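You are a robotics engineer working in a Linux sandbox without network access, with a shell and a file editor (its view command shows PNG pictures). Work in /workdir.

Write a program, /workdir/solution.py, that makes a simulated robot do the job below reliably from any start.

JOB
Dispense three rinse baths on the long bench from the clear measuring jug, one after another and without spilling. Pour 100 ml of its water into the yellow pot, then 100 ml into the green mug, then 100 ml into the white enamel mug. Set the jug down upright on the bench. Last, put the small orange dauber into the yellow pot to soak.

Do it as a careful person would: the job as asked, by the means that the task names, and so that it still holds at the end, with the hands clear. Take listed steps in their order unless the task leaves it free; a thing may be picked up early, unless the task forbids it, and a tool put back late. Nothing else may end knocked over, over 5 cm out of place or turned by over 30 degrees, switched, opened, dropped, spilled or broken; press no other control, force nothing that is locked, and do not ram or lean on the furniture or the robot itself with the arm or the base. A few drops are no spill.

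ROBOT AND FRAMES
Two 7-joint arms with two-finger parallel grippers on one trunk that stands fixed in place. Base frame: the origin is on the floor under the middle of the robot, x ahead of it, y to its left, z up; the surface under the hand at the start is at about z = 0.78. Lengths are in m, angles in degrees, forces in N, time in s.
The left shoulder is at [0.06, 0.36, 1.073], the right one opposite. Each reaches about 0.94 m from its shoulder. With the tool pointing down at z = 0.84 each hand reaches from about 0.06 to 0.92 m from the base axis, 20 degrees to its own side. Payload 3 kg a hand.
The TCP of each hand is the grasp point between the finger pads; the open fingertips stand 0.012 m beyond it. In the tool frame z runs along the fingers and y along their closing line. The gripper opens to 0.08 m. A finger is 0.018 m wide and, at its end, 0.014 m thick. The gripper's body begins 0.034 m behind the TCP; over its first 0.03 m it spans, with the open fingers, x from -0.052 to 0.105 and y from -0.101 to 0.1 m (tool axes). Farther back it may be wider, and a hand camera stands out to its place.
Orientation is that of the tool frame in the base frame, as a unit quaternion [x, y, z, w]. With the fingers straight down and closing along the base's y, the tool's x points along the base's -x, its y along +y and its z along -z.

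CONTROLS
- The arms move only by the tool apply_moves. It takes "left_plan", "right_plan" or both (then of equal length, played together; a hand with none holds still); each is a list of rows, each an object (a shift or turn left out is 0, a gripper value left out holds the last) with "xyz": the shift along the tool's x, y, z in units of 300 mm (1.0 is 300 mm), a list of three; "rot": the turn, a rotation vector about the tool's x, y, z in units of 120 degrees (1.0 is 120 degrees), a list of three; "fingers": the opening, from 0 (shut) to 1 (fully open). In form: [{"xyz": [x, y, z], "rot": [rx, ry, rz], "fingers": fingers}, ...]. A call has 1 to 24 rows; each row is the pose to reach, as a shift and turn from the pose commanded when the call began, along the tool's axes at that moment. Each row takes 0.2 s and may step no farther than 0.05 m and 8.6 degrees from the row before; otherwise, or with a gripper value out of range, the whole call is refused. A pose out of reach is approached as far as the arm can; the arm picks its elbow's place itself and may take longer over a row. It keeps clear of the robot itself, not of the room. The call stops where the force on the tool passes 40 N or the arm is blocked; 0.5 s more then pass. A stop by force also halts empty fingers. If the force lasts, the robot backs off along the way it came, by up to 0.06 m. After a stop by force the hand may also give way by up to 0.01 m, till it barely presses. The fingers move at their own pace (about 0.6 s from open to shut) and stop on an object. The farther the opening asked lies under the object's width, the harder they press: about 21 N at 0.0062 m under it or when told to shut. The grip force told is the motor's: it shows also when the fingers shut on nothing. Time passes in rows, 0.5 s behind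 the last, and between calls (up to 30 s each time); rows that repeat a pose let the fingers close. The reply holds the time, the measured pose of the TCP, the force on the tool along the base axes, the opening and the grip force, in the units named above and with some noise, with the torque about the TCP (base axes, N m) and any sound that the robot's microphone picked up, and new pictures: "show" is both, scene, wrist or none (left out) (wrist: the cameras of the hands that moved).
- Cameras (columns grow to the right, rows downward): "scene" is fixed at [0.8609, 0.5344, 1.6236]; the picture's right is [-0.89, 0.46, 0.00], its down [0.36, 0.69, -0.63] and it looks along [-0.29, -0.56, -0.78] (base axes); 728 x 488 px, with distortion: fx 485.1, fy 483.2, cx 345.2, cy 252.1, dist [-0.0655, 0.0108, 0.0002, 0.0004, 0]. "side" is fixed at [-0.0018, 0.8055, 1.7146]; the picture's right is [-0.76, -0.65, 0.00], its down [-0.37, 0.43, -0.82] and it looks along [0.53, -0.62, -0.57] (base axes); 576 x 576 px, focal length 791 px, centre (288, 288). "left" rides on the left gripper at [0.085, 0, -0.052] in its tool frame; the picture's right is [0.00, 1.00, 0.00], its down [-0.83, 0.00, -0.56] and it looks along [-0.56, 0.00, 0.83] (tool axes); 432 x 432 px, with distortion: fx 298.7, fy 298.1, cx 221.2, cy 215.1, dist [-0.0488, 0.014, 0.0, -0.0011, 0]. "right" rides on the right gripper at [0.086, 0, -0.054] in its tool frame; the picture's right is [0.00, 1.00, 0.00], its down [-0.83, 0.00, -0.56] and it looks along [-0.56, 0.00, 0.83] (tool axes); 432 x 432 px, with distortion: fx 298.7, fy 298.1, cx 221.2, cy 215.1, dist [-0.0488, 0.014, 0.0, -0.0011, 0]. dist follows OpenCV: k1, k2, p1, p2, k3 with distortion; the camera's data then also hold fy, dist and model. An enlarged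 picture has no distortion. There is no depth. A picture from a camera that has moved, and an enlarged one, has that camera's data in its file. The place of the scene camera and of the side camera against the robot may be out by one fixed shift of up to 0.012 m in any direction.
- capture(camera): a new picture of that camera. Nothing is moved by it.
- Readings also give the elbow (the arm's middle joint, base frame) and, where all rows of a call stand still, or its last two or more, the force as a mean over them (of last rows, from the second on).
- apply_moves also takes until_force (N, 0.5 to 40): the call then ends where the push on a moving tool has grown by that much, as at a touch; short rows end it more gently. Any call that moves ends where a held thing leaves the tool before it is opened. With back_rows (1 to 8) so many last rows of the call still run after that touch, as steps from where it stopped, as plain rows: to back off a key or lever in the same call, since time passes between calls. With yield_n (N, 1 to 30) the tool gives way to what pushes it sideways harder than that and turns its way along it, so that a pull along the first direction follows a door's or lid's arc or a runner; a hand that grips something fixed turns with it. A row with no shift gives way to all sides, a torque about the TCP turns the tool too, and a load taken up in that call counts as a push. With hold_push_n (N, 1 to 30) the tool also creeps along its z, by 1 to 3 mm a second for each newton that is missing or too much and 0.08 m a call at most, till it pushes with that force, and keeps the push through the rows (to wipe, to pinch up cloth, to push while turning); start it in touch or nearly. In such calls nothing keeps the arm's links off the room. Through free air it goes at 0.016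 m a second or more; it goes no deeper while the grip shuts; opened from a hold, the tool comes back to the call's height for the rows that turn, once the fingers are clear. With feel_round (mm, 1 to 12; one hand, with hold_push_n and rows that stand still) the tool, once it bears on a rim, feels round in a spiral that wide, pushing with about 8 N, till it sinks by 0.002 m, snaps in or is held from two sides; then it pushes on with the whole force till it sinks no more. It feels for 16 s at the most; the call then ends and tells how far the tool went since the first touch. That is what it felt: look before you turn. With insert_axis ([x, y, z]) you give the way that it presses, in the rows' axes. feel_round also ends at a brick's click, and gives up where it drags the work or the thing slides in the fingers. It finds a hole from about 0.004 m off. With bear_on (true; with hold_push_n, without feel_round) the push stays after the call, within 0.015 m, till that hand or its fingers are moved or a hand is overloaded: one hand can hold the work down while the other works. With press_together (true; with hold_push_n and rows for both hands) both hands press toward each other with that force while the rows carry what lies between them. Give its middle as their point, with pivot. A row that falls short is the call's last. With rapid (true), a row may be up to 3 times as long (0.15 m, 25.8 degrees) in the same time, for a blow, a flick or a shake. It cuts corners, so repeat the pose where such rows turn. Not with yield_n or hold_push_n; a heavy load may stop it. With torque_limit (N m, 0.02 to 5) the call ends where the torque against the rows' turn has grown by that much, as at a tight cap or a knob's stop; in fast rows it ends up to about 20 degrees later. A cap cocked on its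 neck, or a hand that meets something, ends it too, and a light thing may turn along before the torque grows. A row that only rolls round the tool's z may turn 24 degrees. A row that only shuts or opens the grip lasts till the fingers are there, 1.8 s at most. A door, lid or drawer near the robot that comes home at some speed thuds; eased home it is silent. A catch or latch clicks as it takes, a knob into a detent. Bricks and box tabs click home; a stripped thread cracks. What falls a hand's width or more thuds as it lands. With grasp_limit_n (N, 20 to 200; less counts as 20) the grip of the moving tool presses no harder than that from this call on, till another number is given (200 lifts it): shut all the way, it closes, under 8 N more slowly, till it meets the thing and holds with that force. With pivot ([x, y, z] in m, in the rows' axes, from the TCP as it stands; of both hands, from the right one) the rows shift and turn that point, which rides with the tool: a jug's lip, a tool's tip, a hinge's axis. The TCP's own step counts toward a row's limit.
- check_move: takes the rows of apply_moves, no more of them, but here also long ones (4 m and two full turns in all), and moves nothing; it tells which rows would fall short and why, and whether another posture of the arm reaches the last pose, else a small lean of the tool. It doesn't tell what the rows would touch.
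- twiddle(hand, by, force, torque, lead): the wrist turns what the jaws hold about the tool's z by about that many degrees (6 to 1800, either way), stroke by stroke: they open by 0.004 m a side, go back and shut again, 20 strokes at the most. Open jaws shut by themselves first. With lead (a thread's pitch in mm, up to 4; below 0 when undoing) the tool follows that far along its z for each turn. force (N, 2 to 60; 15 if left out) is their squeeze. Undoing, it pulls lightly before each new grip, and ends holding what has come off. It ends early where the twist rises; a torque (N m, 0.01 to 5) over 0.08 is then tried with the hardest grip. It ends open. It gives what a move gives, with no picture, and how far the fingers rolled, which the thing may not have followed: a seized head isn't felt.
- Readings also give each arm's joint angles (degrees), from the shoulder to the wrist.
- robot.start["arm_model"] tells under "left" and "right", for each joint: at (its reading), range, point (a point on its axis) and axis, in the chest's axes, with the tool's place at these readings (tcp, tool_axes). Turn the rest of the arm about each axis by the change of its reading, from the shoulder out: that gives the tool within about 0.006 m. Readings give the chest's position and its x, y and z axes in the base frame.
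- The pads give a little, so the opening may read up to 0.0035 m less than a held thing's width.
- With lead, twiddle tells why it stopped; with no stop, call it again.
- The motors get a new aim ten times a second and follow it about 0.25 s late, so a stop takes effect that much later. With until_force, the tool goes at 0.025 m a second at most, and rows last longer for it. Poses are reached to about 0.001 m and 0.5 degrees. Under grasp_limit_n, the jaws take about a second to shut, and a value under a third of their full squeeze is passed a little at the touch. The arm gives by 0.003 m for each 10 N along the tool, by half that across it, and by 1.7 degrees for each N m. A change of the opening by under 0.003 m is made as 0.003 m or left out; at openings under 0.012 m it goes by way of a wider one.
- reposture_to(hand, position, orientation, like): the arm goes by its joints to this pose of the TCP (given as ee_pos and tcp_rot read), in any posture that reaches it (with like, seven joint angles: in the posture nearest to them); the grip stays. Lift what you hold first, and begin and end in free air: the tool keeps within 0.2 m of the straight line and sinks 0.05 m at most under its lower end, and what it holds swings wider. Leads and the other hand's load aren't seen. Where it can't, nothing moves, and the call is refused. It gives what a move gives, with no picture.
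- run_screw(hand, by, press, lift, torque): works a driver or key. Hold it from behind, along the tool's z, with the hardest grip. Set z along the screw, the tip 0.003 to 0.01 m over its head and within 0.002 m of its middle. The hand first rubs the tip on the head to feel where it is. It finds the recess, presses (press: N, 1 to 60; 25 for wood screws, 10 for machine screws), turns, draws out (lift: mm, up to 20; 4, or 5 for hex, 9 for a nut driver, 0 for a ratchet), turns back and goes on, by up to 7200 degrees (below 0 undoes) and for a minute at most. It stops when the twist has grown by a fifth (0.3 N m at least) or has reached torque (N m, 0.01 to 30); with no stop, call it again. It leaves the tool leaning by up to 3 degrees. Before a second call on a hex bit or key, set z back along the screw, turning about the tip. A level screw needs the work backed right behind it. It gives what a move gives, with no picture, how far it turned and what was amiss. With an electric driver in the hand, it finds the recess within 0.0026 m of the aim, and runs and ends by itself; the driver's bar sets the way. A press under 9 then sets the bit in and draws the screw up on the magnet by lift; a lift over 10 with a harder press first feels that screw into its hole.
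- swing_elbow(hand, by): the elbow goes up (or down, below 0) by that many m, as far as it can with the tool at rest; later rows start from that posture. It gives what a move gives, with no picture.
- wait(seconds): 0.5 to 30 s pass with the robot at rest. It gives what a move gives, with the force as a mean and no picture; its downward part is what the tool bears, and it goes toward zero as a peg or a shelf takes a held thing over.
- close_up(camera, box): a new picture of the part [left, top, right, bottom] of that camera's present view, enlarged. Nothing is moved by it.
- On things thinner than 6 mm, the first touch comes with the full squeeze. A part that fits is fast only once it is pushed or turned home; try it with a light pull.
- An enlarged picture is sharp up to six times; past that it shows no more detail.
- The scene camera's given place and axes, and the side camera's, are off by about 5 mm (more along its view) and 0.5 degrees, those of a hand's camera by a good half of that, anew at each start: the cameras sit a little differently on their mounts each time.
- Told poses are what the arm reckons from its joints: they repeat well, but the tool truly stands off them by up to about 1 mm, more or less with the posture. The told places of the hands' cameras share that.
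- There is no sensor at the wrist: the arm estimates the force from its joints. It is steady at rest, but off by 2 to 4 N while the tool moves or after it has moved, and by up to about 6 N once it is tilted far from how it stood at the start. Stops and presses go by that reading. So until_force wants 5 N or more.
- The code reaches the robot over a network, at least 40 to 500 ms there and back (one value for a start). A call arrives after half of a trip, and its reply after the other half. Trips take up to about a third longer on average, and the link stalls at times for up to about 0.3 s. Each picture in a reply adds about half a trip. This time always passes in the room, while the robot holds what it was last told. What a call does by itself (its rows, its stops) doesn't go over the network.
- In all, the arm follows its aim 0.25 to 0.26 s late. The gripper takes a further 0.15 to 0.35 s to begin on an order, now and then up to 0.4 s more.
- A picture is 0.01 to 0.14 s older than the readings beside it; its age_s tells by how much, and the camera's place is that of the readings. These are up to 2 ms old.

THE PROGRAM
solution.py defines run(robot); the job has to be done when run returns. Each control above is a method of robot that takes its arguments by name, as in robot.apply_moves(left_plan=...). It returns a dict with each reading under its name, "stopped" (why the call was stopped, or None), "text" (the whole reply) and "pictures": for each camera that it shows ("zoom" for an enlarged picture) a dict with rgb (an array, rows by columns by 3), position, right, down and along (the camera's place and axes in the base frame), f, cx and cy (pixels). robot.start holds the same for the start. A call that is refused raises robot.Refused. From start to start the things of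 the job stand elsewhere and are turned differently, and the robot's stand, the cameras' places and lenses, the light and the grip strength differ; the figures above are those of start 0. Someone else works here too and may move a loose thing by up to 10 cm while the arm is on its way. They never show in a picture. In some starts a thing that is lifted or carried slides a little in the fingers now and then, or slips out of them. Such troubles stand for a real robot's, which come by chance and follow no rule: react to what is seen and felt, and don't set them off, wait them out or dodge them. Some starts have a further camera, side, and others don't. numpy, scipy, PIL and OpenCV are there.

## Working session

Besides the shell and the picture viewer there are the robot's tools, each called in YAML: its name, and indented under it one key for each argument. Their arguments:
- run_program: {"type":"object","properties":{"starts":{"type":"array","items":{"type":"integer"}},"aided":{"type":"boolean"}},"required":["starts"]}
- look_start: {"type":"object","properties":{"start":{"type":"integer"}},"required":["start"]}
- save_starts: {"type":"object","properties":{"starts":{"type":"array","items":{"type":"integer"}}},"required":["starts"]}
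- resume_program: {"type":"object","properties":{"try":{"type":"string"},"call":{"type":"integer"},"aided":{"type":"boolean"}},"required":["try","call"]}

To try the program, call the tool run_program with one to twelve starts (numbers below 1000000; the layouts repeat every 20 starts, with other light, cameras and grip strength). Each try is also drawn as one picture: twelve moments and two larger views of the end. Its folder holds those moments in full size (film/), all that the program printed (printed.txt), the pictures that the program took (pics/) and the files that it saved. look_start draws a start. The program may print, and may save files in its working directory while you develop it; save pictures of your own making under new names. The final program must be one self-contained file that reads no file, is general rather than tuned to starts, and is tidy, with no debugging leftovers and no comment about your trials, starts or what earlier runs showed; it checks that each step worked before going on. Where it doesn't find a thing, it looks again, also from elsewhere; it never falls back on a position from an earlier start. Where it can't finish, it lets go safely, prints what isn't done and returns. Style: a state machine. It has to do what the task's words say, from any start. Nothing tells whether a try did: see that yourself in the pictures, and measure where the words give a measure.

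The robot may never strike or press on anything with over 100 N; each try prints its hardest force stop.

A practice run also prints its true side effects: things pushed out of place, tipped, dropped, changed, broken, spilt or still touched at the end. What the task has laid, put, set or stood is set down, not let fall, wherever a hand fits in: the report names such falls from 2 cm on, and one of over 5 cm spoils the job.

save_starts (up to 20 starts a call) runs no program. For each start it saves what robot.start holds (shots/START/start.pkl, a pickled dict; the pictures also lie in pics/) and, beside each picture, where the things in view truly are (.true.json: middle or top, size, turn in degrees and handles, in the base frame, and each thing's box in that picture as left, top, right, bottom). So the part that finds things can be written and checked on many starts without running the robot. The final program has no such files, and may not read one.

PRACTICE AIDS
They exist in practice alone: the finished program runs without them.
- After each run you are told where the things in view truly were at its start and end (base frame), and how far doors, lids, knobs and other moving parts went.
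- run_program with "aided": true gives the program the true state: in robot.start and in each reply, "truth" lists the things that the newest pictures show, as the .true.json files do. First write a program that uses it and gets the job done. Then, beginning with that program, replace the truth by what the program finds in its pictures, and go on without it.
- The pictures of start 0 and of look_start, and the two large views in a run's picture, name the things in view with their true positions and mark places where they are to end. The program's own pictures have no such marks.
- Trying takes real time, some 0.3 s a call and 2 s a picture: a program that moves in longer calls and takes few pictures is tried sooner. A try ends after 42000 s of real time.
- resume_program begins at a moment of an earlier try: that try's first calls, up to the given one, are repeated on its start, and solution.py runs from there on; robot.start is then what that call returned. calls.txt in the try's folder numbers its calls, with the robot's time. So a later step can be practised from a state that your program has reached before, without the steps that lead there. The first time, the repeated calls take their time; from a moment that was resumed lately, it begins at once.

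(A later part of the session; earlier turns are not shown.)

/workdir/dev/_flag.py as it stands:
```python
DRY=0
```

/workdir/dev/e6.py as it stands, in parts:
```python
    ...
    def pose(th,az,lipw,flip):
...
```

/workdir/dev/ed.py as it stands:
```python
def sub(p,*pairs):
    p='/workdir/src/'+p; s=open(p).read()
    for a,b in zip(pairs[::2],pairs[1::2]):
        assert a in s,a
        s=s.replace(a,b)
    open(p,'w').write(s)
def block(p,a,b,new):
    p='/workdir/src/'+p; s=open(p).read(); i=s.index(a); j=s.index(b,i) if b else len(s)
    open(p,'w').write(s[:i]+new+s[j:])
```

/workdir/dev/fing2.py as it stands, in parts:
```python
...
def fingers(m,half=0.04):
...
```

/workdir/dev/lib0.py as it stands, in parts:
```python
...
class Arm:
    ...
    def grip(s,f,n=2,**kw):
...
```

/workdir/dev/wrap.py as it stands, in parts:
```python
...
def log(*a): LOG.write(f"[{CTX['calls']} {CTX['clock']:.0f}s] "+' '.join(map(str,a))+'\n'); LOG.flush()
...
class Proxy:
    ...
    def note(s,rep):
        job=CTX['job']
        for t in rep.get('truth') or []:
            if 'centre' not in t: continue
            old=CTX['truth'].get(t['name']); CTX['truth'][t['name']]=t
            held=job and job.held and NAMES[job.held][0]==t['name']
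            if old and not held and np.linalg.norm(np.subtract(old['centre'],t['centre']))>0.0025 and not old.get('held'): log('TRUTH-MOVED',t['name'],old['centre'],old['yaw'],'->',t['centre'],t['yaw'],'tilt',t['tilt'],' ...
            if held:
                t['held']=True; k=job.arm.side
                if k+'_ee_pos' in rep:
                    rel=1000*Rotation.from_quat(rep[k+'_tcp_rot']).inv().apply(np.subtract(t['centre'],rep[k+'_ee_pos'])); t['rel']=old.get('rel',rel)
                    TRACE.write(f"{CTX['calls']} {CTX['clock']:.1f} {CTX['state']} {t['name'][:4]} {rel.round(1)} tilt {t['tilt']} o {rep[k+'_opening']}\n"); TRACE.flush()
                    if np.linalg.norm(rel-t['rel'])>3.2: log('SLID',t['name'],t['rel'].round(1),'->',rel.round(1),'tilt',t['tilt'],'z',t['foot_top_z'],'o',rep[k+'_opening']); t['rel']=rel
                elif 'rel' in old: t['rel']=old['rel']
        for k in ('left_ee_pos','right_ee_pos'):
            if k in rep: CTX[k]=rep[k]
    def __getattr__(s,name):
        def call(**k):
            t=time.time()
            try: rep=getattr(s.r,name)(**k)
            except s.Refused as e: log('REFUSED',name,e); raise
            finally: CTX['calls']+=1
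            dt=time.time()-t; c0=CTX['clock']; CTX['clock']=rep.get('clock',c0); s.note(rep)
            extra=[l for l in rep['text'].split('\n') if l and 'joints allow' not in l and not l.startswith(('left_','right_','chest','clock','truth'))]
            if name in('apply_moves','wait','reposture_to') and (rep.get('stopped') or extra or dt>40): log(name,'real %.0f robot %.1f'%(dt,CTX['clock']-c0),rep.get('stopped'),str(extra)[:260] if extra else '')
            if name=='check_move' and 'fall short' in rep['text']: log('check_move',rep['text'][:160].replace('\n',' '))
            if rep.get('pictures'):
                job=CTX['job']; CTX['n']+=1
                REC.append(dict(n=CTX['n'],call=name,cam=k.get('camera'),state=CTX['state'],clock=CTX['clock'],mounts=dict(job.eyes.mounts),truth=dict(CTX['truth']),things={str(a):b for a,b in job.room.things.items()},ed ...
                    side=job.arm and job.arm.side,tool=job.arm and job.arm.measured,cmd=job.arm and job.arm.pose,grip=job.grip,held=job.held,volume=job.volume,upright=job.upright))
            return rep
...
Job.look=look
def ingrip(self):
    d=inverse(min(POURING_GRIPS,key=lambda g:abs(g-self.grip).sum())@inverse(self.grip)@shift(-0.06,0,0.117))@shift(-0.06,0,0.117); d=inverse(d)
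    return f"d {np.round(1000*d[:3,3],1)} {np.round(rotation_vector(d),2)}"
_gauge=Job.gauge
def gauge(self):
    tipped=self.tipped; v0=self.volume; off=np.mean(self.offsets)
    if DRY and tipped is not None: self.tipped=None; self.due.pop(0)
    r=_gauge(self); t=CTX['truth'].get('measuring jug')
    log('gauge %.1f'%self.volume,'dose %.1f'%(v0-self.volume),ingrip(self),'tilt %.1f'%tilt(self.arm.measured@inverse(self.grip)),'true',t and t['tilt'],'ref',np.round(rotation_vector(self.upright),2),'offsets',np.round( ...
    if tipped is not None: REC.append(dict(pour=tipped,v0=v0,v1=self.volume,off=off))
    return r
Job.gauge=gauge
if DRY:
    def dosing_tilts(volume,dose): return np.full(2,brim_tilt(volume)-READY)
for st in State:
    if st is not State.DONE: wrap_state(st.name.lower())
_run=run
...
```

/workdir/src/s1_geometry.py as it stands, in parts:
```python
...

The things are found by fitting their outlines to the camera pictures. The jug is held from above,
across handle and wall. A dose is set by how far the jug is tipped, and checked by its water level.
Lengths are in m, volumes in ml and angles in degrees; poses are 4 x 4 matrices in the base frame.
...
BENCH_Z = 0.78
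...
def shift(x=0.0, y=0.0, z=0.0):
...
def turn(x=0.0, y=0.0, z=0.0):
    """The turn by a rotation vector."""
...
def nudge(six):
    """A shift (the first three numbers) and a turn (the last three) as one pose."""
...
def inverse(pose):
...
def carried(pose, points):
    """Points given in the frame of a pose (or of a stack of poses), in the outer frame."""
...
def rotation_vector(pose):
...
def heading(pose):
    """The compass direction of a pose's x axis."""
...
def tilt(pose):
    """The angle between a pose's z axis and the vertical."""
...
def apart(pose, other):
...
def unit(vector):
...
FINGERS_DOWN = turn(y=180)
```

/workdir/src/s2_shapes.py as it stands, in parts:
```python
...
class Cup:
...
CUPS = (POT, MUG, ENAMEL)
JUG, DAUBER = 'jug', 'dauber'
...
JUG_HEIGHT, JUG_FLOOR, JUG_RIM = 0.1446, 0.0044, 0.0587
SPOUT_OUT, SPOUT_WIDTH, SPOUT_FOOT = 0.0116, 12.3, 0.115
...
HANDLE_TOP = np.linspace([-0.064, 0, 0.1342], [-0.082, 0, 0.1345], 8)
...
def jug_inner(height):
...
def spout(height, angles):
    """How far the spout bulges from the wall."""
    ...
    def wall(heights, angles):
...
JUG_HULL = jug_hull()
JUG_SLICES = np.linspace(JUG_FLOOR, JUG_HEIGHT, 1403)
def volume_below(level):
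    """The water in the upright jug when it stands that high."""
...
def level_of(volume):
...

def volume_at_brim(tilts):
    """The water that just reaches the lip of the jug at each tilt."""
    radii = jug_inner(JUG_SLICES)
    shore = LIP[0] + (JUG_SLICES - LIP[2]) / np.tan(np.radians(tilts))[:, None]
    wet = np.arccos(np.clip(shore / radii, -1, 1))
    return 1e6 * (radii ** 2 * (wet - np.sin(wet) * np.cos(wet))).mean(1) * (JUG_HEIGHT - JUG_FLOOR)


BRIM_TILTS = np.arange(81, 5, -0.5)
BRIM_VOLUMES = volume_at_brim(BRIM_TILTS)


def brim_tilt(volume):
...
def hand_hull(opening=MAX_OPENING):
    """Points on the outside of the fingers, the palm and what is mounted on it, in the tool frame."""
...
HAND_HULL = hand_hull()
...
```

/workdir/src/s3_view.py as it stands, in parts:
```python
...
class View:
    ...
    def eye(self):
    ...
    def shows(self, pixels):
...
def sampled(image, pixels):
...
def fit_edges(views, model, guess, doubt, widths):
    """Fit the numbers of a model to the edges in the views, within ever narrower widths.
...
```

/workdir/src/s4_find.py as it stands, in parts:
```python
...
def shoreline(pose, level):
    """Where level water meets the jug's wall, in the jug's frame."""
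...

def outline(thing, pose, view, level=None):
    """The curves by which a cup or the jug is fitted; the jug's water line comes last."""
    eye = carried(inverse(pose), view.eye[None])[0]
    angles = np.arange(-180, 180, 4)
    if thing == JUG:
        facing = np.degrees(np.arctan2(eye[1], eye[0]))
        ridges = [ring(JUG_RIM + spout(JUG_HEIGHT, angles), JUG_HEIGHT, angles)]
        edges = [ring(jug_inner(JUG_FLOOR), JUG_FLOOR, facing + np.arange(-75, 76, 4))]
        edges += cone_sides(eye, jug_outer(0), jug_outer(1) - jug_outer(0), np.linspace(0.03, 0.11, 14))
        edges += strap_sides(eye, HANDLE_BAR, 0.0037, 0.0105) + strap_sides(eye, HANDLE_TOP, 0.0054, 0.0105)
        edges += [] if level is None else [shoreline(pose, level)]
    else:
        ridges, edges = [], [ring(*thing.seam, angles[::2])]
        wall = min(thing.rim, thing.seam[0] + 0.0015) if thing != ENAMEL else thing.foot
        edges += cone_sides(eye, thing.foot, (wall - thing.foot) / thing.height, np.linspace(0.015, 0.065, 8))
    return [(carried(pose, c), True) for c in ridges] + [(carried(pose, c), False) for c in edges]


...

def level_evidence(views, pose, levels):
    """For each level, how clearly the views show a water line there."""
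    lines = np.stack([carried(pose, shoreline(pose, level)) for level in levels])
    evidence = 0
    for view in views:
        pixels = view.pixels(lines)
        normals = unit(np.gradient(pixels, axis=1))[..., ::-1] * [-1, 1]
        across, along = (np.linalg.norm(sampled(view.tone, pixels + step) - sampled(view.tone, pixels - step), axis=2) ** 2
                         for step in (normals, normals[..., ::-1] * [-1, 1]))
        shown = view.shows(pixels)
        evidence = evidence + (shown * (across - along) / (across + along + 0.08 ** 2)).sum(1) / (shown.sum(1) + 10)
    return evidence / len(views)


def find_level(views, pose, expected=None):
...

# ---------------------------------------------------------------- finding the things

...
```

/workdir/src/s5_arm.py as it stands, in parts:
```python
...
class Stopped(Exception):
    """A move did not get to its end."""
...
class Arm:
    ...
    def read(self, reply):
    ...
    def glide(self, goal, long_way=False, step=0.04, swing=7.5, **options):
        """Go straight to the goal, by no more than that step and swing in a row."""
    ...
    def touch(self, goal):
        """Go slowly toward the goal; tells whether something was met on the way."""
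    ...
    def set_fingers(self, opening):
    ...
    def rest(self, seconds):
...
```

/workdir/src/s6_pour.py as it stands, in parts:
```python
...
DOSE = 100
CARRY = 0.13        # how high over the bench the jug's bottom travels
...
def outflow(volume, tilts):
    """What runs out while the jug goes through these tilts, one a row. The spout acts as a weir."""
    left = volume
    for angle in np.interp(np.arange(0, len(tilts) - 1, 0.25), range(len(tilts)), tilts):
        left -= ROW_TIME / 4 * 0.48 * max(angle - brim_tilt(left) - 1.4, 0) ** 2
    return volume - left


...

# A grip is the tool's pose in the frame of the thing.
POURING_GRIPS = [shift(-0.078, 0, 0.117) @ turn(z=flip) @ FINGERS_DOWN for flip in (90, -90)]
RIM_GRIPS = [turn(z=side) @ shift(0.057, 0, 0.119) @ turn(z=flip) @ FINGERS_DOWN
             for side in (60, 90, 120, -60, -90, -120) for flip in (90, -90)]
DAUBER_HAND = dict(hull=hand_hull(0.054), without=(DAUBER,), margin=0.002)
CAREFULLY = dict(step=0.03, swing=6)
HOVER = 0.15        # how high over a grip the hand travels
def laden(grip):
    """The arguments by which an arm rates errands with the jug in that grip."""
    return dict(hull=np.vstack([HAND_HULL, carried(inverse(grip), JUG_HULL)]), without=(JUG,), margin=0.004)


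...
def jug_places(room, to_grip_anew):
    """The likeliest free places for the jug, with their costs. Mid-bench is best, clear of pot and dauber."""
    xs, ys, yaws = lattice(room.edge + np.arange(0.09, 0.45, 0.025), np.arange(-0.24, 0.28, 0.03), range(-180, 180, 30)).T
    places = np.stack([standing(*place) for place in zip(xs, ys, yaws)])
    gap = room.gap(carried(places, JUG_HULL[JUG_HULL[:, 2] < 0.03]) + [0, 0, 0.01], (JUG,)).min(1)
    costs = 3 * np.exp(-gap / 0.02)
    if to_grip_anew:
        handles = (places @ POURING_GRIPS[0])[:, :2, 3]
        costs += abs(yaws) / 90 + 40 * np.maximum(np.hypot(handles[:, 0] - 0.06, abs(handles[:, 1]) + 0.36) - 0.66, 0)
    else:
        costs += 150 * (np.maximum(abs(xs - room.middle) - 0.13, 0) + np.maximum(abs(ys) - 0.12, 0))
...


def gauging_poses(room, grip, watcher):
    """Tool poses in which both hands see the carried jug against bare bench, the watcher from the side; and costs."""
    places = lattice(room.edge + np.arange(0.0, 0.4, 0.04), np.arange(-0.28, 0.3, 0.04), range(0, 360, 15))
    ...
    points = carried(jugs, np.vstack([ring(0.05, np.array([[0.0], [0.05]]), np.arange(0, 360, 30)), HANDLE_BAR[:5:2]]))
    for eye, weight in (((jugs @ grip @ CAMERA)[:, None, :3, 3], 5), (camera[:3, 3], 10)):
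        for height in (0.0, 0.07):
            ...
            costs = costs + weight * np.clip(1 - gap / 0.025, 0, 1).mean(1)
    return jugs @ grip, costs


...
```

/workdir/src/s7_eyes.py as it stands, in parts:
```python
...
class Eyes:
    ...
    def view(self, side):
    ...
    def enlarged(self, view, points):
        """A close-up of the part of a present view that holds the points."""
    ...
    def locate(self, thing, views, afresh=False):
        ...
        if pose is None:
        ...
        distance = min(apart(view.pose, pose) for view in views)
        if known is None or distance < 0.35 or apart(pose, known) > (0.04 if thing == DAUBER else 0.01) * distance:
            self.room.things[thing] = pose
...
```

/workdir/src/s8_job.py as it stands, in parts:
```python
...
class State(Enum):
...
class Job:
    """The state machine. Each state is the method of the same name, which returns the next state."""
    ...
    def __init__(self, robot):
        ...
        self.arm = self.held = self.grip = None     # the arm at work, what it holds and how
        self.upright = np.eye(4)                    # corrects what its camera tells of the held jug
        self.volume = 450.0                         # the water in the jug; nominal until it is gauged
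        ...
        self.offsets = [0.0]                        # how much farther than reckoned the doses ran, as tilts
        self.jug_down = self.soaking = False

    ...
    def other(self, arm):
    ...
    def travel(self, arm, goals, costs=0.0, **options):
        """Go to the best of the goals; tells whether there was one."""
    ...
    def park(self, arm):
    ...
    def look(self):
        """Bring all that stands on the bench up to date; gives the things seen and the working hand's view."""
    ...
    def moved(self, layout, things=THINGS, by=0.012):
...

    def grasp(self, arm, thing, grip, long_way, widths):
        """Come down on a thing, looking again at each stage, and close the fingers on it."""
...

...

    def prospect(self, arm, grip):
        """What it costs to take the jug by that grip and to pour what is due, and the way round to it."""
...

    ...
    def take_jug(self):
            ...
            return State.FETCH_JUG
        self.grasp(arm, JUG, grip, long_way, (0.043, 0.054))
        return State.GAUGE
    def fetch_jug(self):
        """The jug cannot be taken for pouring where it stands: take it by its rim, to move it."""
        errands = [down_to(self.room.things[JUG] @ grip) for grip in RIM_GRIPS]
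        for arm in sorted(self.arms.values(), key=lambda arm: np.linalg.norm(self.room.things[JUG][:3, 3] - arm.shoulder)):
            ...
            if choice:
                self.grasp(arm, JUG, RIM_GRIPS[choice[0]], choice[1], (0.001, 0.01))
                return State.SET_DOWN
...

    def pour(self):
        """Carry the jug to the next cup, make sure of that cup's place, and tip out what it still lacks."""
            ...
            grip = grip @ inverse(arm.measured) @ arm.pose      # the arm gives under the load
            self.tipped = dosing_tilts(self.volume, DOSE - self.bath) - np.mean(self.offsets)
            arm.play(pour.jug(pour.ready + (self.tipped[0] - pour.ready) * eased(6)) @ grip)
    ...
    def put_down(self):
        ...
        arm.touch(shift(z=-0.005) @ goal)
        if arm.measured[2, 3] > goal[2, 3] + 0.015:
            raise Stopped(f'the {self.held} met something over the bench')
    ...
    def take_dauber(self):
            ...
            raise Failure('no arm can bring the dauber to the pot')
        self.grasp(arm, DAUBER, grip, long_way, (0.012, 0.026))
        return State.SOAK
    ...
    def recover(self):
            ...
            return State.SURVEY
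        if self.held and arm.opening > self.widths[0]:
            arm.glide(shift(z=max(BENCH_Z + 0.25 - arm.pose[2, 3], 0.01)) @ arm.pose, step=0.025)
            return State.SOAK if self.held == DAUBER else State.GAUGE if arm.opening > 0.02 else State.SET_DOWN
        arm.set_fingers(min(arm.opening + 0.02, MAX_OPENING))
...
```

```bash
cd /workdir; cat dev/t_side.py dev/t_side3.py dev/t_weir.py dev/t_dbg.py dev/data.py dev/slides.py; ls runs
```

```text
from data import *
from s4_find import *
np.set_printoptions(suppress=True,linewidth=200,precision=2)
NOM=[shift(-0.078, 0, 0.117) @ turn(z=flip) @ FINGERS_DOWN for flip in (90, -90)]
def gauges(run):
    P,pours=record(run); out=[]
    for k,r in enumerate(P):
        if r['state']=='gauge' and r['call']=='close_up' and r['cam']!=r['side']:
            r['nom']=r['tool']@inverse(min(NOM,key=lambda g:abs(g-r['grip']).sum())); r['hand']=[P[k-3],P[k-2]]; out.append(r)
    return out,pours
if __name__=='__main__':
    ims=[]
    for s,k,vol in ((7,0,393),(4,1,271)):
        r=gauges(f'../runs/017_start{s}')[0][k]; v=r['view']()
        pose,_,_=fit_held([v],r['nom'],loose=True)
        pose,lv,sup=fit_held([v],pose,find_level([v],pose),loose=True); print(volume_below(lv),sup)
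        sc=780/v.size[0]; t=cv2.resize(v.rgb,None,fx=sc,fy=sc,interpolation=cv2.INTER_CUBIC).astype(np.float32); t=np.clip((t-25)*1.9,0,255).astype(np.uint8)
        ims.append(overlay(v,np.vstack([c for c,_ in outline(JUG,pose,v,lv)]),sc,im=t)[::-1,::-1])
    save('m.png',tile(ims,2))
from t_side import *
PIV=shift(-0.056,0,0.114)
def fit(view,pose,level,widths,doubt,prior=None):
    axis=unit((pose[:3,3]-view.eye)*[1,1,0])
    placed=lambda n:pose@PIV@nudge(n)@inverse(PIV)
    def model(n,v):
        T=placed(n); C=outline(JUG,T,v)
        if level is not None: C.append((carried(T,shoreline(turn(*(n[7]*axis))@T,level+n[6])),False))
        return C
    n,sup=fit_edges([view],model,np.zeros(8),list(doubt),widths)
    return placed(n),level and level+n[6],sup[0],n[7]
def lev(v,p):
    L=np.arange(JUG_FLOOR+0.004,0.1,0.0003); return L[level_evidence([v],p,L).argmax()]
def gauge_side(v,nom,roll=1e-3):
    C=[]
    for dz in (0,0.005,0.01,0.016):
        p=fit(v,nom@shift(z=-dz),None,(0.003,0.003,0.002,0.0015,0.001,0.0007),[0.002,0.002,0.003,1,2,2,1,1])[0]
        C.append(fit(v,p,lev(v,p),(0.0015,0.001,0.0007,0.0005,0.0004,0.0004),[0.002,0.002,0.002,1,1,1,0.002,roll]))
    return max(C,key=lambda c:c[2][:2].sum()+c[2][-1]*1.5+c[2][2:-1].sum()*0.3)
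if __name__=='__main__':
  for s in map(int,sys.argv[1:]):
    G,pours=gauges(f'../runs/017_start{s}')
    for r in G[:(5 if s in(4,7,8) else 3)]:
        v=r['view'](); pose,lv,sup,_=gauge_side(v,r['nom']); d=inverse(r['nom']@PIV)@pose@PIV
        p2,lv2,_,roll=gauge_side(v,r['nom'],1.0); axis=unit((pose[:3,3]-v.eye)*[1,1,0]); d2=inverse(r['nom']@PIV)@turn(*(roll*axis))@p2@PIV
        print(s,r['n'],'%.1f'%volume_below(lv),(1000*d[:3,3]).round(1),rotation_vector(d),'sup %.2f %.2f'%(sup.mean(),sup[-1]),'| %.1f roll %.2f pitch %.2f'%(volume_below(lv2),roll,rotation_vector(d2)[1]))
from t_side2 import *
from scipy.optimize import least_squares
D=[]
for s,n in ((3,1),(4,9),(6,1),(7,8),(8,7)):
    _,pours=record(f'../runs/017_start{s}')
    D+=[(s,p['v0'],p['v1'],p['pour']) for p in pours[:n]]
def brim_table(foot,out,lipz):
    T=np.arange(89,5,-0.5); th=np.radians(T)[:,None]; zs=np.linspace(foot,lipz,30); xs=jug_inner(zs)+out*((zs-foot)/(lipz-foot))
    crest=(zs*np.cos(th)-xs*np.sin(th)).max(1,keepdims=True); return T,crest[:,0]
Z=np.linspace(JUG_FLOOR,JUG_HEIGHT,281); RR=jug_inner(Z)
def vol(th,h):
    shore=(Z*np.cos(th)-h[...,None])/np.sin(th); wet=np.arccos(np.clip(shore/RR,-1,1)); return 1e6*(RR**2*(wet-np.sin(wet)*np.cos(wet))).mean(-1)*(JUG_HEIGHT-JUG_FLOOR)
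def model(foot,out,h0):
    T,c=brim_table(foot,out,JUG_HEIGHT); V=np.array([vol(np.radians(t),np.array(h+h0)) for t,h in zip(T,c)]); return V,T
def flow(V,T,k,p,v,tilts,lag=0):
    left=v
    for a in np.interp(np.arange(0,len(tilts)-1,0.25),range(len(tilts)),tilts): left-=0.05*k*max(a-np.interp(left,V,T),0)**p
    return v-left
if __name__=='__main__':
  for free in (['h0','k'],['h0','k','p'],['h0','k','out'],['h0','k','out','foot','p']):
    base=dict(h0=1.0,k=0.5,p=2.0,out=12.9,foot=115.)
    def res(x):
        q={**base,**dict(zip(free,x))}; V,T=model(q['foot']/1e3,q['out']/1e3,q['h0']/1e3); return np.array([flow(V,T,q['k'],q['p'],v0,t)-(v0-v1) for s,v0,v1,t in D])
    r=least_squares(res,[base[f] for f in free],diff_step=1e-3,loss='soft_l1',f_scale=3); print(dict(zip(free,r.x.round(2))),'rms %.1f'%r.fun.std(),r.fun.round(0))
  for s,v0,v1,t in D: print(s,'%.0f %.0f max %.1f'%(v0,v0-v1,t.max()),end=' | ')
from t_plan import *
np.set_printoptions(suppress=True,linewidth=200,precision=3)
def fakegrasp(self,arm,thing,grip,long_way,widths):
    if self.arm not in (None,arm): self.park(self.arm)
    self.arm=arm; g=self.room.things[thing]@grip; arm.glide(shift(z=HOVER)@g,long_way); arm.glide(g); arm.glide(shift(z=CARRY)@g); self.held,self.grip,self.widths=thing,grip,(0,1); arm.opening=0.02
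    log.append(f'{arm.side[0]}:{thing}'+(f'[lean{180-tilt(g):.0f} z{grip[2,3]:.3f} gap{self.room.gap(carried(g,DAUBER_HAND["hull"]),(DAUBER,)).min():.3f}]' if thing==DAUBER else ''))
Job.grasp=fakegrasp
Job.look=lambda self:(THINGS,None)
def play(self,poses,*a,**k): b=self.after(np.asarray(poses)); self.pose,self.joints=b.pose,b.joints; self.measured=self.pose
Arm.play=play; Arm.rest=lambda s,t:None
def gauge(self):
    g,c=gauging_poses(self.room,self.grip,self.other(self.arm).pose); ok=self.travel(self.arm,g,c,**laden(self.grip))
    k=np.abs(g-self.arm.pose).sum((1,2)).argmin(); log.append('g%.1f/%.1f'%(c[k],c.min()) if ok else 'NOGAUGE')
    if self.tipped is not None: self.volume-=100; self.due.pop(0); self.tipped=None; pass
    return State.POUR if self.due else State.SET_DOWN
Job.gauge=gauge; Job.check=lambda s:State.DONE
lg=Job.let_go
def let_go(self,o):
    log.append('down(%.2f %.2f %d)'%(*self.room.things[JUG][:2,3],heading(self.room.things[JUG])) if self.held==JUG else 'drop %.3f'%(carried(self.arm.pose@inverse(self.grip),DAUBER_HULL)[:,2].min()-0.787)); lg(self,o)
Job.let_go=let_go
rng=np.random.default_rng(int(sys.argv[1]) if len(sys.argv)>1 else 0)
for s in range(20):
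    job=mkjob(s); log=[]; state=State.TAKE_JUG; t=time.process_time()
    if len(sys.argv)>1:
        while True:
            th=THINGS[rng.integers(5)]; a=rng.uniform(0,360); P=shift(*ring(rng.uniform(0.05,0.1),0,a)[0])@job.room.things[th]@turn(z=rng.uniform(-30,30))
            if job.room.gap(P[None,:3,3]+[0,0,0.01],(th,))[0]>{JUG:0.1,DAUBER:0.025}.get(th,0.06) and P[0,3]>job.room.edge+0.04: break
        job.room.things[th]=P; log.append(f'moved {th} {P[:2,3]}')
    try:
        for k in range(25):
            if state is State.DONE: break
            state=getattr(job,state.name.lower())()
    except Failure as f: log.append(f'FAIL {f}')
    print(s,' '.join(log)[:260],'t%.0f'%(time.process_time()-t))
import sys; sys.path[:0]=['/workdir/src','/workdir/dev']
from util import *
from s2_shapes import *
def runs(): return sorted([d for d in glob.glob('/workdir/runs/01[012]_start*')],key=lambda d:int(d.split('start')[-1])%20)
def pics(d): return [(os.path.basename(f)[4:-4],load(f)) for f in sorted(glob.glob(d+'/pics/*.png'))]
def places(T):
    out={}
    for key,n,off,flip in ((POT,'yellow pot',0,0),(MUG,'mug',0.019,0),(ENAMEL,'enamel mug',0.016,0),(JUG,'measuring jug',0.0137,180),(DAUBER,'mask dauber',0,0)):
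        if n not in T: continue
        t=T[n]; a=np.radians(t['yaw']); c=np.array(t['centre'][:2])-off*np.array([np.cos(a),np.sin(a)]); out[key]=standing(*c,t['yaw']+flip)
    return out
def tile(ims,cols):
    h=max(i.shape[0] for i in ims); w=max(i.shape[1] for i in ims); rows=(len(ims)+cols-1)//cols
    W=np.zeros((rows*h,cols*w,3),np.uint8)
    for k,i in enumerate(ims): W[k//cols*h:k//cols*h+i.shape[0],k%cols*w:k%cols*w+i.shape[1]]=i
    return W
def overlay(view,pts,scale=1.0,col=(0,255,0),gain=1.3,im=None):
    if im is None: im=cv2.resize(np.clip(view.rgb*gain,0,255).astype(np.uint8),None,fx=scale,fy=scale,interpolation=cv2.INTER_CUBIC)
    for u in view.pixels(pts):
        if abs(u).max()<3000: cv2.circle(im,(int(((u[0]+0.5)*scale-0.5)*16),int(((u[1]+.5)*scale-.5)*16)),13,col,-1,cv2.LINE_AA,4)
    return im
def record(d):
    from s3_view import View
    R=pickle.load(open(d+'/rec.pkl','rb')); files=sorted(glob.glob(d+'/pics/*.png')); files=[f for f in files if not os.path.basename(f).startswith('000')]
    P=[r for r in R if 'n' in r]; assert len(P)==len(files),(len(P),len(files))
    for r,f in zip(P,files):
        r['file']=f; r['view']=(lambda f=f,r=r:View(load(f),r['mounts'][r['cam']],r['cam']))
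        r['things']={next(t for t in THINGS if str(t)==k):v for k,v in r['things'].items()}
    return P,[r for r in R if 'pour' in r]
import sys,re,numpy as np
for d in sys.argv[1:]:
    out=[]; last=None; t0=None
    for l in open(d+'/trace.txt'):
        m=re.match(r'(\d+) ([\d.]+) (\w+) (\w+) \[(.*)\] tilt (\d+) o ([\d.e-]+)',l); n,t,st,name,rel,tl,o=m.groups(); n=int(n); t=float(t); rel=np.array(rel.split(),float); o=1000*float(o)
        if last is None or n-last[0]>14 or name!=last[4]:
            if last: out.append(f'..{last[1]:.0f}')
            out.append(f'\n   {name} {t:.0f}s y{abs(rel[1]):.0f} z{rel[2]:.0f} t{tl} o{o:.1f}:'); ref=(rel,o)
        elif np.linalg.norm(rel-ref[0])>2.5 or abs(o-ref[1])>0.25:
            if o<last[3]+3: out.append(f'[{last[1]:.0f}-{t:.0f} {st[:2]} y{abs(rel[1]):.0f} z{rel[2]:.0f} t{tl} o{o:.1f}]')
            ref=(rel,o)
        last=(n,t,rel,o,name)
    print(d[-7:],' '.join(out),f'..{last[1]:.0f}')
002_start0
003_start0
004_start0
005_start0
006_start0
007_start0
008_start12
009_start12
009_start5
010_start12
010_start5
011_start20
011_start21
011_start22
011_start23
011_start24
011_start26
011_start27
011_start28
011_start29
012_start30
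012_start31
012_start33
012_start34
012_start35
012_start36
012_start37
012_start38
012_start39
014_start0
015_start0
016_start1
016_start2
016_start3
016_start4
016_start6
016_start7
016_start8
016_start9
017_start15
017_start17
017_start3
017_start4
017_start5
017_start6
017_start7
017_start8
```

```bash
cd /workdir; grep -H "END real" runs/017_start*/log.txt; cat > /tmp/e1.py <<'EOF'
import sys; sys.path.insert(0,'/workdir/dev')
from ed import *
sub('s1_geometry.py','''The jug is held from above,
across handle and wall. A dose is set by how far the jug is tipped, and checked by its water level.''',
'''The jug is held by its wall,
beside the handle. A dose is set by how far the jug is tipped, and checked by its water level.''')
block('s2_shapes.py','def volume_at_brim','BRIM_TILTS =','''def volume_at_brim(tilts):
    """The water that just runs over at each tilt: at the lip or, tipped far, at the root of the spout."""
    cos, sin = np.cos(np.radians(tilts))[:, None], np.sin(np.radians(tilts))[:, None]
    crest = np.maximum(*((height * cos - (jug_inner(height) + out) * sin) for height, out in CRESTS)) - 0.0008
    radii = jug_inner(JUG_SLICES)
    wet = np.arccos(np.clip((JUG_SLICES * cos - crest) / sin / radii, -1, 1))
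    return 1e6 * (radii ** 2 * (wet - np.sin(wet) * np.cos(wet))).mean(1) * (JUG_HEIGHT - JUG_FLOOR)


CRESTS = (JUG_HEIGHT, SPOUT_OUT), (0.123, 0.0)      # height, and how far out from the wall
''')
sub('s2_shapes.py','np.arange(81, 5, -0.5)','np.arange(86, 5, -0.5)')
sub('s4_find.py','''def outline(thing, pose, view, level=None):
    """The curves by which a cup or the jug is fitted; the jug's water line comes last."""''','''def outline(thing, pose, view):
    """The curves by which a cup or the jug is fitted; the rim comes first."""''','''        edges += [] if level is None else [shoreline(pose, level)]
''','')
block('s4_find.py','def level_evidence','# ---------------------------------------------------------------- finding','''def find_level(view, pose, levels):
    """The one of these levels at which the view shows a water line most clearly."""
    pixels = view.pixels(np.stack([carried(pose, shoreline(pose, level)) for level in levels]))
    tangents = unit(np.gradient(pixels, axis=1))
    across, along = (((sampled(view.tone, pixels + step) - sampled(view.tone, pixels - step)) ** 2).sum(2)
                     for step in (tangents[..., ::-1] * [-1, 1], tangents))
    shown = view.shows(pixels)
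    return levels[((shown * (across - along) / (across + along + 0.08 ** 2)).sum(1) / (shown.sum(1) + 10)).argmax()]


def fit_carried(view, tool, grip, levels):
    """From a side view of the carried jug: its grip, its level, and how well its rim and its water line show.

    The jug may have slid down in the fingers. Its water lies level, which tells how the camera is rolled.
    """
    pinch = tool @ inverse(grip) @ shift(*grip[:3, 3])
    sight = pinch[:3, :3].T @ unit((pinch[:3, 3] - view.eye) * [1, 1, 0])

    def placed(numbers, roll=0.0):
        return pinch @ turn(*roll * sight) @ nudge(numbers) @ shift(*-grip[:3, 3])

    def dry(numbers, _):
        return outline(JUG, placed(numbers), view)

    def wet(numbers, _):
        water = shoreline(placed(numbers, numbers[7]), numbers[6])
        return dry(numbers, view) + [(carried(placed(numbers), water), False)]

    fits = []
    for sag in (0.0, 0.005, 0.01, 0.016):
        six, _ = fit_edges([view], dry, [0, 0, -sag, 0, 0, 0], [0.002, 0.002, 0.003, 2, 2, 2],
                           [0.003, 0.003, 0.002, 0.0015, 0.001, 0.0007])
        fits.append(fit_edges([view], wet, [*six, find_level(view, placed(six), levels), 0],
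                              [0.002] * 3 + [1] * 3 + [0.002, 1], [0.0015, 0.001, 0.0007, 0.0005, 0.0004, 0.0004]))
    numbers, (support,) = max(fits, key=lambda fit: fit[1][0] @ [1, 1, *[0.3] * 6, 1.5])
    return inverse(placed(numbers, numbers[7])) @ tool, numbers[6], support[0], support[-1]


''')
sub('s6_pour.py','0.48 * max(angle - brim_tilt(left) - 1.4, 0) ** 2','0.93 * max(angle - brim_tilt(left), 0) ** 2')
block('s6_pour.py','# A grip is','DAUBER_HAND =','''def wall_grips(*sides):
    """Grips deep down on the jug's wall, that far round from the spout to either side."""
    return [turn(z=sign * side) @ shift(0.0561, 0, 0.114) @ turn(y=3.7) @ turn(z=flip) @ FINGERS_DOWN
            for side in sides for sign in (1, -1) for flip in (90, -90)]


# A grip is the tool's pose in the frame of the thing.
POURING_GRIPS, FETCHING_GRIPS = wall_grips(156), wall_grips(60, 90, 120)
WIDTHS = {JUG: (0.002, 0.01), DAUBER: (0.012, 0.026)}       # the openings at which a thing is in the fingers
''')
sub('s6_pour.py','''    return dict(hull=np.vstack([HAND_HULL, carried(inverse(grip), JUG_HULL)]), without=(JUG,), margin=0.004)''',
'''    hull = np.vstack([hand_hull(WIDTHS[JUG][1]), carried(inverse(grip), JUG_HULL)])
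    return dict(hull=hull, without=(JUG,), margin=0.004)''',
'''        handles = (places @ POURING_GRIPS[0])[:, :2, 3]
''','''        handles = carried(places, HANDLE_TOP)[:, 0]
''',
'"""Tool poses in which both hands see the carried jug against bare bench, the watcher from the side; and costs."""','"""Tool poses in which the watching hand sees the carried jug from the side against bare bench, with costs."""')
block('s6_pour.py','    for eye, weight in','    return jugs @ grip, costs','''    eye = camera[:3, 3]
    for height in (0.0, 0.07):
        behind = eye + (points - eye) * (eye[2] - BENCH_Z - height) / (eye - points)[..., 2:]
        gap = np.minimum(room.gap(behind, (JUG,)), behind[..., 0] - room.edge)
        costs = costs + 10 * np.clip(1 - gap / 0.025, 0, 1).mean(1)
''')
sub('s7_eyes.py','(0.04 if thing == DAUBER else 0.01)','(0.04 if thing == DAUBER else 0.018)')
EOF
python3 /tmp/e1.py; grep -n "def mkjob" -A22 dev/t_plan.py
```

```text
runs/017_start15/log.txt:[178 307s] END real 5793
runs/017_start17/log.txt:[421 708s] END real 7173
runs/017_start3/log.txt:[186 288s] END real 5692
runs/017_start4/log.txt:[346 652s] END real 6162
runs/017_start5/log.txt:[275 461s] END real 6630
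runs/017_start6/log.txt:[160 311s] END real 6171
runs/017_start7/log.txt:[271 449s] END real 9309
runs/017_start8/log.txt:[336 657s] END real 5874
12:def mkjob(s):
13-    job=Job(Fake(start(s))); job.room.things=places(true(s))
14-    for side,arm in job.arms.items(): job.overlook(arm,job.room.middle+0.02,0.17*SIDES[side]); job.park(arm)
15-    return job
16-if __name__=='__main__':
17-  for s in range(20):
18-    job=mkjob(s); t=time.process_time()
19-    if len(job.room.things)<5: job.room.things={**places(true(s+20)),**job.room.things} if s not in (5,12) else job.room.things
20-    if len(job.room.things)<5: print(s,'incomplete'); continue
21-    o=[job.prospect(a,g)[0] for a in job.arms.values() for g in POURING_GRIPS]; t=time.process_time()-t
22-    J=job.room.things[JUG]
23-    rim=[a.rate(np.stack([down_to(J@g) for g in RIM_GRIPS]),without=(JUG,))[0].min() for a in job.arms.values()]
24-    D=job.room.things[DAUBER]; gs,cs=dauber_grips(D)
25-    d=[(a.rate(np.stack([down_to(D@g) for g in gs]),without=(DAUBER,JUG))[0]+cs).min() for a in job.arms.values()]
26-    print(s,'edge %.2f'%job.room.edge,'jug',np.round(J[:2,3],2),round(heading(J)),'pour',np.round(o,1),'rim',np.round(rim,1),'dauber',np.round(d,1),'t %.1f'%t)
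```

```bash
cd /workdir; cat > /tmp/e2.py <<'EOF'
import sys; sys.path.insert(0,'/workdir/dev')
from ed import *
J='s8_job.py'
block(J,'        self.upright = np.eye(4)','        self.jug_down =','''        self.fresh_grip = None                      # that grip as it was before any sliding
        self.volume, self.gauged = 400.0, False     # the water in the jug; nominal until it is gauged
        self.due = list(CUPS)                       # the cups that still wait for water
        self.bath = 0.0                             # the water in the first of them
        self.tipped = None                          # the tilts of a dose that is not yet gauged
        self.leads = [(0.0, DOSE / 2)]              # for each dose: how far it ran ahead as a tilt, and its size
''')
block(J,'    def grasp(','    def prospect(','''    def grasp(self, arm, thing, grip, long_way):
        """Come down on a thing, looking again at each stage, and close the fingers on it."""
        if self.arm not in (None, arm):
            self.park(self.arm)
        self.arm, layout, (narrowest, widest) = arm, dict(self.room.things), WIDTHS[thing]
        arm.glide(shift(z=HOVER) @ layout[thing] @ grip, long_way, opening=widest + 0.028)
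        if thing not in self.look()[0] or self.moved(layout):
            raise Stopped(f'things have moved near the {thing}')
        arm.glide(shift(z=0.06) @ self.room.things[thing] @ grip, step=0.025)
        self.look()
        if self.moved(layout):
            raise Stopped(f'things have moved near the {thing}')
        goal = self.room.things[thing] @ grip
        if arm.touch(goal) and apart(arm.measured, goal) > 0.004:
            raise Stopped(f'the hand met something on its way down to the {thing}')
        arm.set_fingers(0)
        if not narrowest < arm.opening < widest:
            raise Stopped(f'the fingers missed the {thing}')
        self.held, self.grip, self.fresh_grip = thing, grip, grip
        arm.glide(shift(z=0.015) @ arm.pose, step=0.005)
        self.check_hold()
        arm.glide(shift(z=CARRY if thing == JUG else HOVER) @ goal, step=0.025)
        self.check_hold()

    def holds(self):
        return self.held is not None and self.arm.opening > WIDTHS[self.held][0]

    def check_hold(self):
        if not self.holds():
            raise Stopped(f'the {self.held} has left the fingers')

    def measure_jug(self):
        """Show the jug to the other hand, to learn how it hangs in the fingers; gives its water, or None."""
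        arm, watcher = self.arm, self.other(self.arm)
        goals, costs = gauging_poses(self.room, self.grip, watcher.pose)
        least, most = (max(self.volume - 2 * DOSE, 20), self.volume + 15) if self.gauged else (200, 700)
        levels = np.arange(level_of(least), level_of(most), 0.0003)
        for _ in range(3):
            self.travel(arm, goals, costs, **laden(self.grip))
            arm.rest(1.5)
            self.check_hold()
            view = self.eyes.enlarged(self.eyes.view(watcher.side), carried(arm.measured @ inverse(self.grip), JUG_HULL))
            grip, level, rim, water = fit_carried(view, arm.measured, self.grip, levels)
            if rim > 0.35:
                self.grip = grip
                if water > 0.45:
                    return volume_below(level)
            costs = costs + 10 * (apart(goals, arm.pose) < 0.07)
        return None

    def lead(self):
        """How much farther than reckoned the doses have run so far, as a tilt."""
        leads, sizes = zip(*self.leads)
        return np.average(leads, weights=sizes)

''')
sub(J,'self.grasp(arm, JUG, grip, long_way, (0.043, 0.054))','self.grasp(arm, JUG, grip, long_way)',
'self.grasp(arm, JUG, RIM_GRIPS[choice[0]], choice[1], (0.001, 0.01))','self.grasp(arm, JUG, FETCHING_GRIPS[choice[0]], choice[1])',
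'for grip in RIM_GRIPS]','for grip in FETCHING_GRIPS]',
'take it by its rim, to move it','take it anyhow, to move it',
'self.grasp(arm, DAUBER, grip, long_way, (0.012, 0.026))','self.grasp(arm, DAUBER, grip, long_way)',
' - np.mean(self.offsets)',' - self.lead()',
'''        if self.held and arm.opening > self.widths[0]:''','''        if self.holds():''',
'''            return State.SOAK if self.held == DAUBER else State.GAUGE if arm.opening > 0.02 else State.SET_DOWN''','''            return State.SOAK if self.held == DAUBER else State.GAUGE''',
'goal[2, 3] + 0.015:','goal[2, 3] + 0.03:')
block(J,'    def gauge(self):','    def pour(self):','''    def gauge(self):
        """Book the last dose by the water that is left. A jug that has slid far is set down and gripped anew."""
        volume = self.measure_jug()
        if self.tipped is not None:
            reckoned = outflow(self.volume, self.tipped + self.lead())
            dose = reckoned if volume is None else max(self.volume - volume, 0.1)
            lead = brentq(lambda extra: outflow(self.volume, self.tipped + extra) - dose, -30, 30)
            self.leads.append((lead, DOSE - self.bath))
            self.volume, self.bath, self.tipped = self.volume - dose, self.bath + dose, None
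            if self.bath > DOSE - 7:
                print(f'{self.due.pop(0)}: {self.bath:.0f} ml')
                self.bath = 0.0
        elif not self.gauged:
            if volume is None:
                raise Stopped('the water in the jug does not show')
            self.volume, self.gauged = volume, True
        slip = inverse(self.fresh_grip) @ self.grip
        firm = np.linalg.norm(slip[:3, 3]) < 0.012 and np.linalg.norm(rotation_vector(slip)) < 7
        return State.POUR if self.due and firm else State.SET_DOWN

''')
# wrapper
p='/workdir/dev/wrap.py'; s=open(p).read()
s=s.replace(",upright=job.upright",",fresh=job.fresh_grip")
i=s.index('def ingrip'); j=s.index('if DRY:\n')
s=s[:i]+'''def ingrip(self):
    P=shift(*self.fresh_grip[:3,3]); d=inverse(P)@self.fresh_grip@inverse(self.grip)@P
    return f"d {np.round(1000*d[:3,3],1)} {np.round(rotation_vector(d),2)}"
_fit=fit_carried
def fit_carried(*a):
    r=_fit(*a); log('  fit %.1f ml rim %.2f water %.2f'%(volume_below(r[1]),r[2],r[3])); return r
_gauge=Job.gauge
def gauge(self):
    tipped=self.tipped; v0=self.volume; off=self.lead()
    if DRY and tipped is not None: self.tipped=None; self.due.pop(0)
    r=_gauge(self); t=CTX['truth'].get('measuring jug')
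    log('gauge %.1f'%self.volume,'dose %.1f'%(v0-self.volume),ingrip(self),'tilt %.1f'%tilt(self.arm.measured@inverse(self.grip)),'true',t and t['tilt'],'side %.0f'%np.degrees(np.arctan2(self.grip[1,3],self.grip[0,3])),'leads',np.round([l for l,_ in self.leads],2))
    if tipped is not None: REC.append(dict(pour=tipped,v0=v0,v1=self.volume,off=off))
    return r
Job.gauge=gauge
'''+s[j:]
s=s.replace("""o {rep[k+'_opening']}\\n")""","""o {rep[k+'_opening']} f {rep.get(k+'_grip_force')}\\n")""")
open(p,'w').write(s)
p='/workdir/dev/t_dbg.py'; s=open(p).read()
s=s.replace('long_way,widths)','long_way)').replace('self.held,self.grip,self.widths=thing,grip,(0,1)','self.held,self.grip=thing,grip').replace("log.append(f'{arm.side[0]}:{thing}'+","log.append(f'{arm.side[0]}:{thing}'+('%.0f'%np.degrees(np.arctan2(grip[1,3],grip[0,3])) if thing==JUG else '')+")
open(p,'w').write(s)
EOF
python3 /tmp/e2.py; grep -n "widths\|upright" src/s8_job.py; cd dev; time python3 t_dbg.py
```

```text
0 l:jug156 g3.8/3.6 NOGAUGE FAIL there is no place for the jug t2
1 l:jug-156 g4.8/4.3 g4.8/4.3 g4.8/4.3 g4.8/4.3 down(0.68 0.06 -150) l:dauber[lean17 z0.051 gap0.021] drop 0.027 t4
2 r:jug60 down(0.68 -0.06 -29) r:jug156 g5.0/3.4 g5.0/3.4 g5.0/3.4 g5.0/3.4 down(0.78 -0.12 29) r:dauber[lean0 z0.051 gap0.041] drop 0.027 t6
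3 l:jug156 g3.3/3.1 g3.3/3.1 g3.3/3.1 g3.3/3.1 down(0.50 0.06 -119) l:dauber[lean8 z0.051 gap0.019] drop 0.027 t4
4 r:jug60 down(0.64 -0.03 0) l:jug-156 g4.4/3.7 g4.4/3.7 g4.4/3.7 g4.4/3.7 down(0.77 0.00 -29) r:dauber[lean17 z0.051 gap0.019] drop 0.027 t6
5 l:jug156 g2.8/2.8 g2.8/2.8 g2.8/2.8 g2.8/2.8 down(0.58 0.12 -59) l:dauber[lean0 z0.051 gap0.051] drop 0.027 t6
6 l:jug-156 g4.0/3.6 g4.0/3.6 g4.0/3.6 g4.0/3.6 down(0.77 0.12 0) l:dauber[lean0 z0.051 gap0.032] drop 0.027 t5
7 r:jug156 g3.7/3.4 g3.7/3.4 g3.7/3.4 g3.7/3.4 down(0.78 0.03 59) l:dauber[lean8 z0.051 gap0.012] drop 0.027 t5
8 l:jug-156 g3.8/3.8 g3.8/3.8 g3.8/3.8 g3.8/3.8 down(0.55 0.06 150) r:dauber[lean0 z0.051 gap0.028] drop 0.027 t3
9 l:jug-60 down(0.62 0.06 0) r:jug156 g3.5/3.4 g3.5/3.4 g3.5/3.4 g3.5/3.4 down(0.70 0.09 29) r:dauber[lean8 z0.051 gap0.033] drop 0.027 t4
10 l:jug156 g4.7/3.8 g4.7/3.8 g4.7/3.8 g4.7/3.8 down(0.76 0.12 -29) l:dauber[lean0 z0.051 gap0.004] drop 0.027 t4
11 r:jug-60 down(0.60 -0.06 0) r:jug156 g3.3/3.3 g3.3/3.3 g3.3/3.3 g3.3/3.3 down(0.75 0.06 29) r:dauber[lean0 z0.051 gap0.035] drop 0.027 t6
12 l:jug-90 down(0.66 0.00 0) r:jug156 g5.7/3.6 g5.7/3.6 g5.7/3.6 g5.7/3.6 down(0.61 0.03 29) r:dauber[lean17 z0.051 gap0.023] drop 0.027 t5
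13 l:jug-120 down(0.54 -0.18 -29) r:jug-156 g2.7/2.7 g2.7/2.7 g2.7/2.7 g2.7/2.7 down(0.72 0.12 29) r:dauber[lean17 z0.051 gap0.024] drop 0.027 t5
14 l:jug-156 g4.9/4.4 g4.9/4.4 g4.9/4.4 g4.9/4.4 down(0.78 0.12 -59) r:dauber[lean0 z0.051 gap0.044] drop 0.027 t4
15 l:jug-156 g3.2/3.2 g3.2/3.2 g3.2/3.2 g3.2/3.2 down(0.78 0.12 0) r:dauber[lean8 z0.051 gap0.056] drop 0.027 t4
16 l:jug-90 down(0.55 0.03 0) r:jug156 g4.2/3.4 g4.2/3.4 g4.2/3.4 g4.2/3.4 down(0.55 0.03 0) r:dauber[lean8 z0.051 gap0.011] drop 0.027 t6
17 l:jug156 g4.5/3.1 g4.5/3.1 g4.5/3.1 g4.5/3.1 down(0.73 0.12 -29) l:dauber[lean0 z0.051 gap0.025] drop 0.027 t4
18 l:jug156 g4.1/3.3 g4.1/3.3 g4.1/3.3 g4.1/3.3 down(0.72 0.06 -89) l:dauber[lean8 z0.055 gap0.003] drop 0.023 t5
19 l:jug-156 g4.2/3.5 g4.3/3.5 g4.2/3.5 g4.2/3.5 down(0.70 0.12 0) r:dauber[lean0 z0.051 gap0.062] drop 0.027 t4
real	1m36.594s
user	1m34.672s
sys	0m2.060s
```

```bash
cd /workdir/dev; sed -e 's/for s in range(20):/for s in SS:/' -e 's/^rng=/SS=[int(a) for a in __import__("os").environ.get("SS","").split()] or range(20)\nrng=/' -i t_dbg.py; cat > /tmp/d.py <<'EOF'
import os; os.environ['SS']='0'
import sys; sys.path.insert(0,'/workdir/dev'); os.chdir('/workdir/dev')
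exec(open('/workdir/dev/t_dbg.py').read())
a=job.arm; print(a.joints, a.chain.limits.T, a.pose[:3,3], heading(a.pose@inverse(job.grip)), {str(k):v[:2,3] for k,v in job.room.things.items()}, job.room.edge)
print(job.room.gap(carried(a.pose,laden(job.grip)['hull']),(JUG,)).min())
EOF
python3 /tmp/d.py
```

```text
0 l:jug156 g3.8/3.6 NOGAUGE FAIL there is no place for the jug t2
[  39.167   76.708    3.191   -0.275   -5.107  106.773 -120.354] [[-164.  -99. -164.   26. -164.  -33. -209.]
 [ 164.   99.  164.  168.  164.  179.  119.]] [ 0.652 -0.112  1.024] 135.0 {'yellow pot': array([ 0.719, -0.147]), 'green mug': array([0.489, 0.033]), 'enamel mug': array([0.556, 0.166]), 'jug': array([0.766, 0.126]), 'dauber': array([ 0.639, -0.093])} 0.4520000000000003
0.03575000668250381
```

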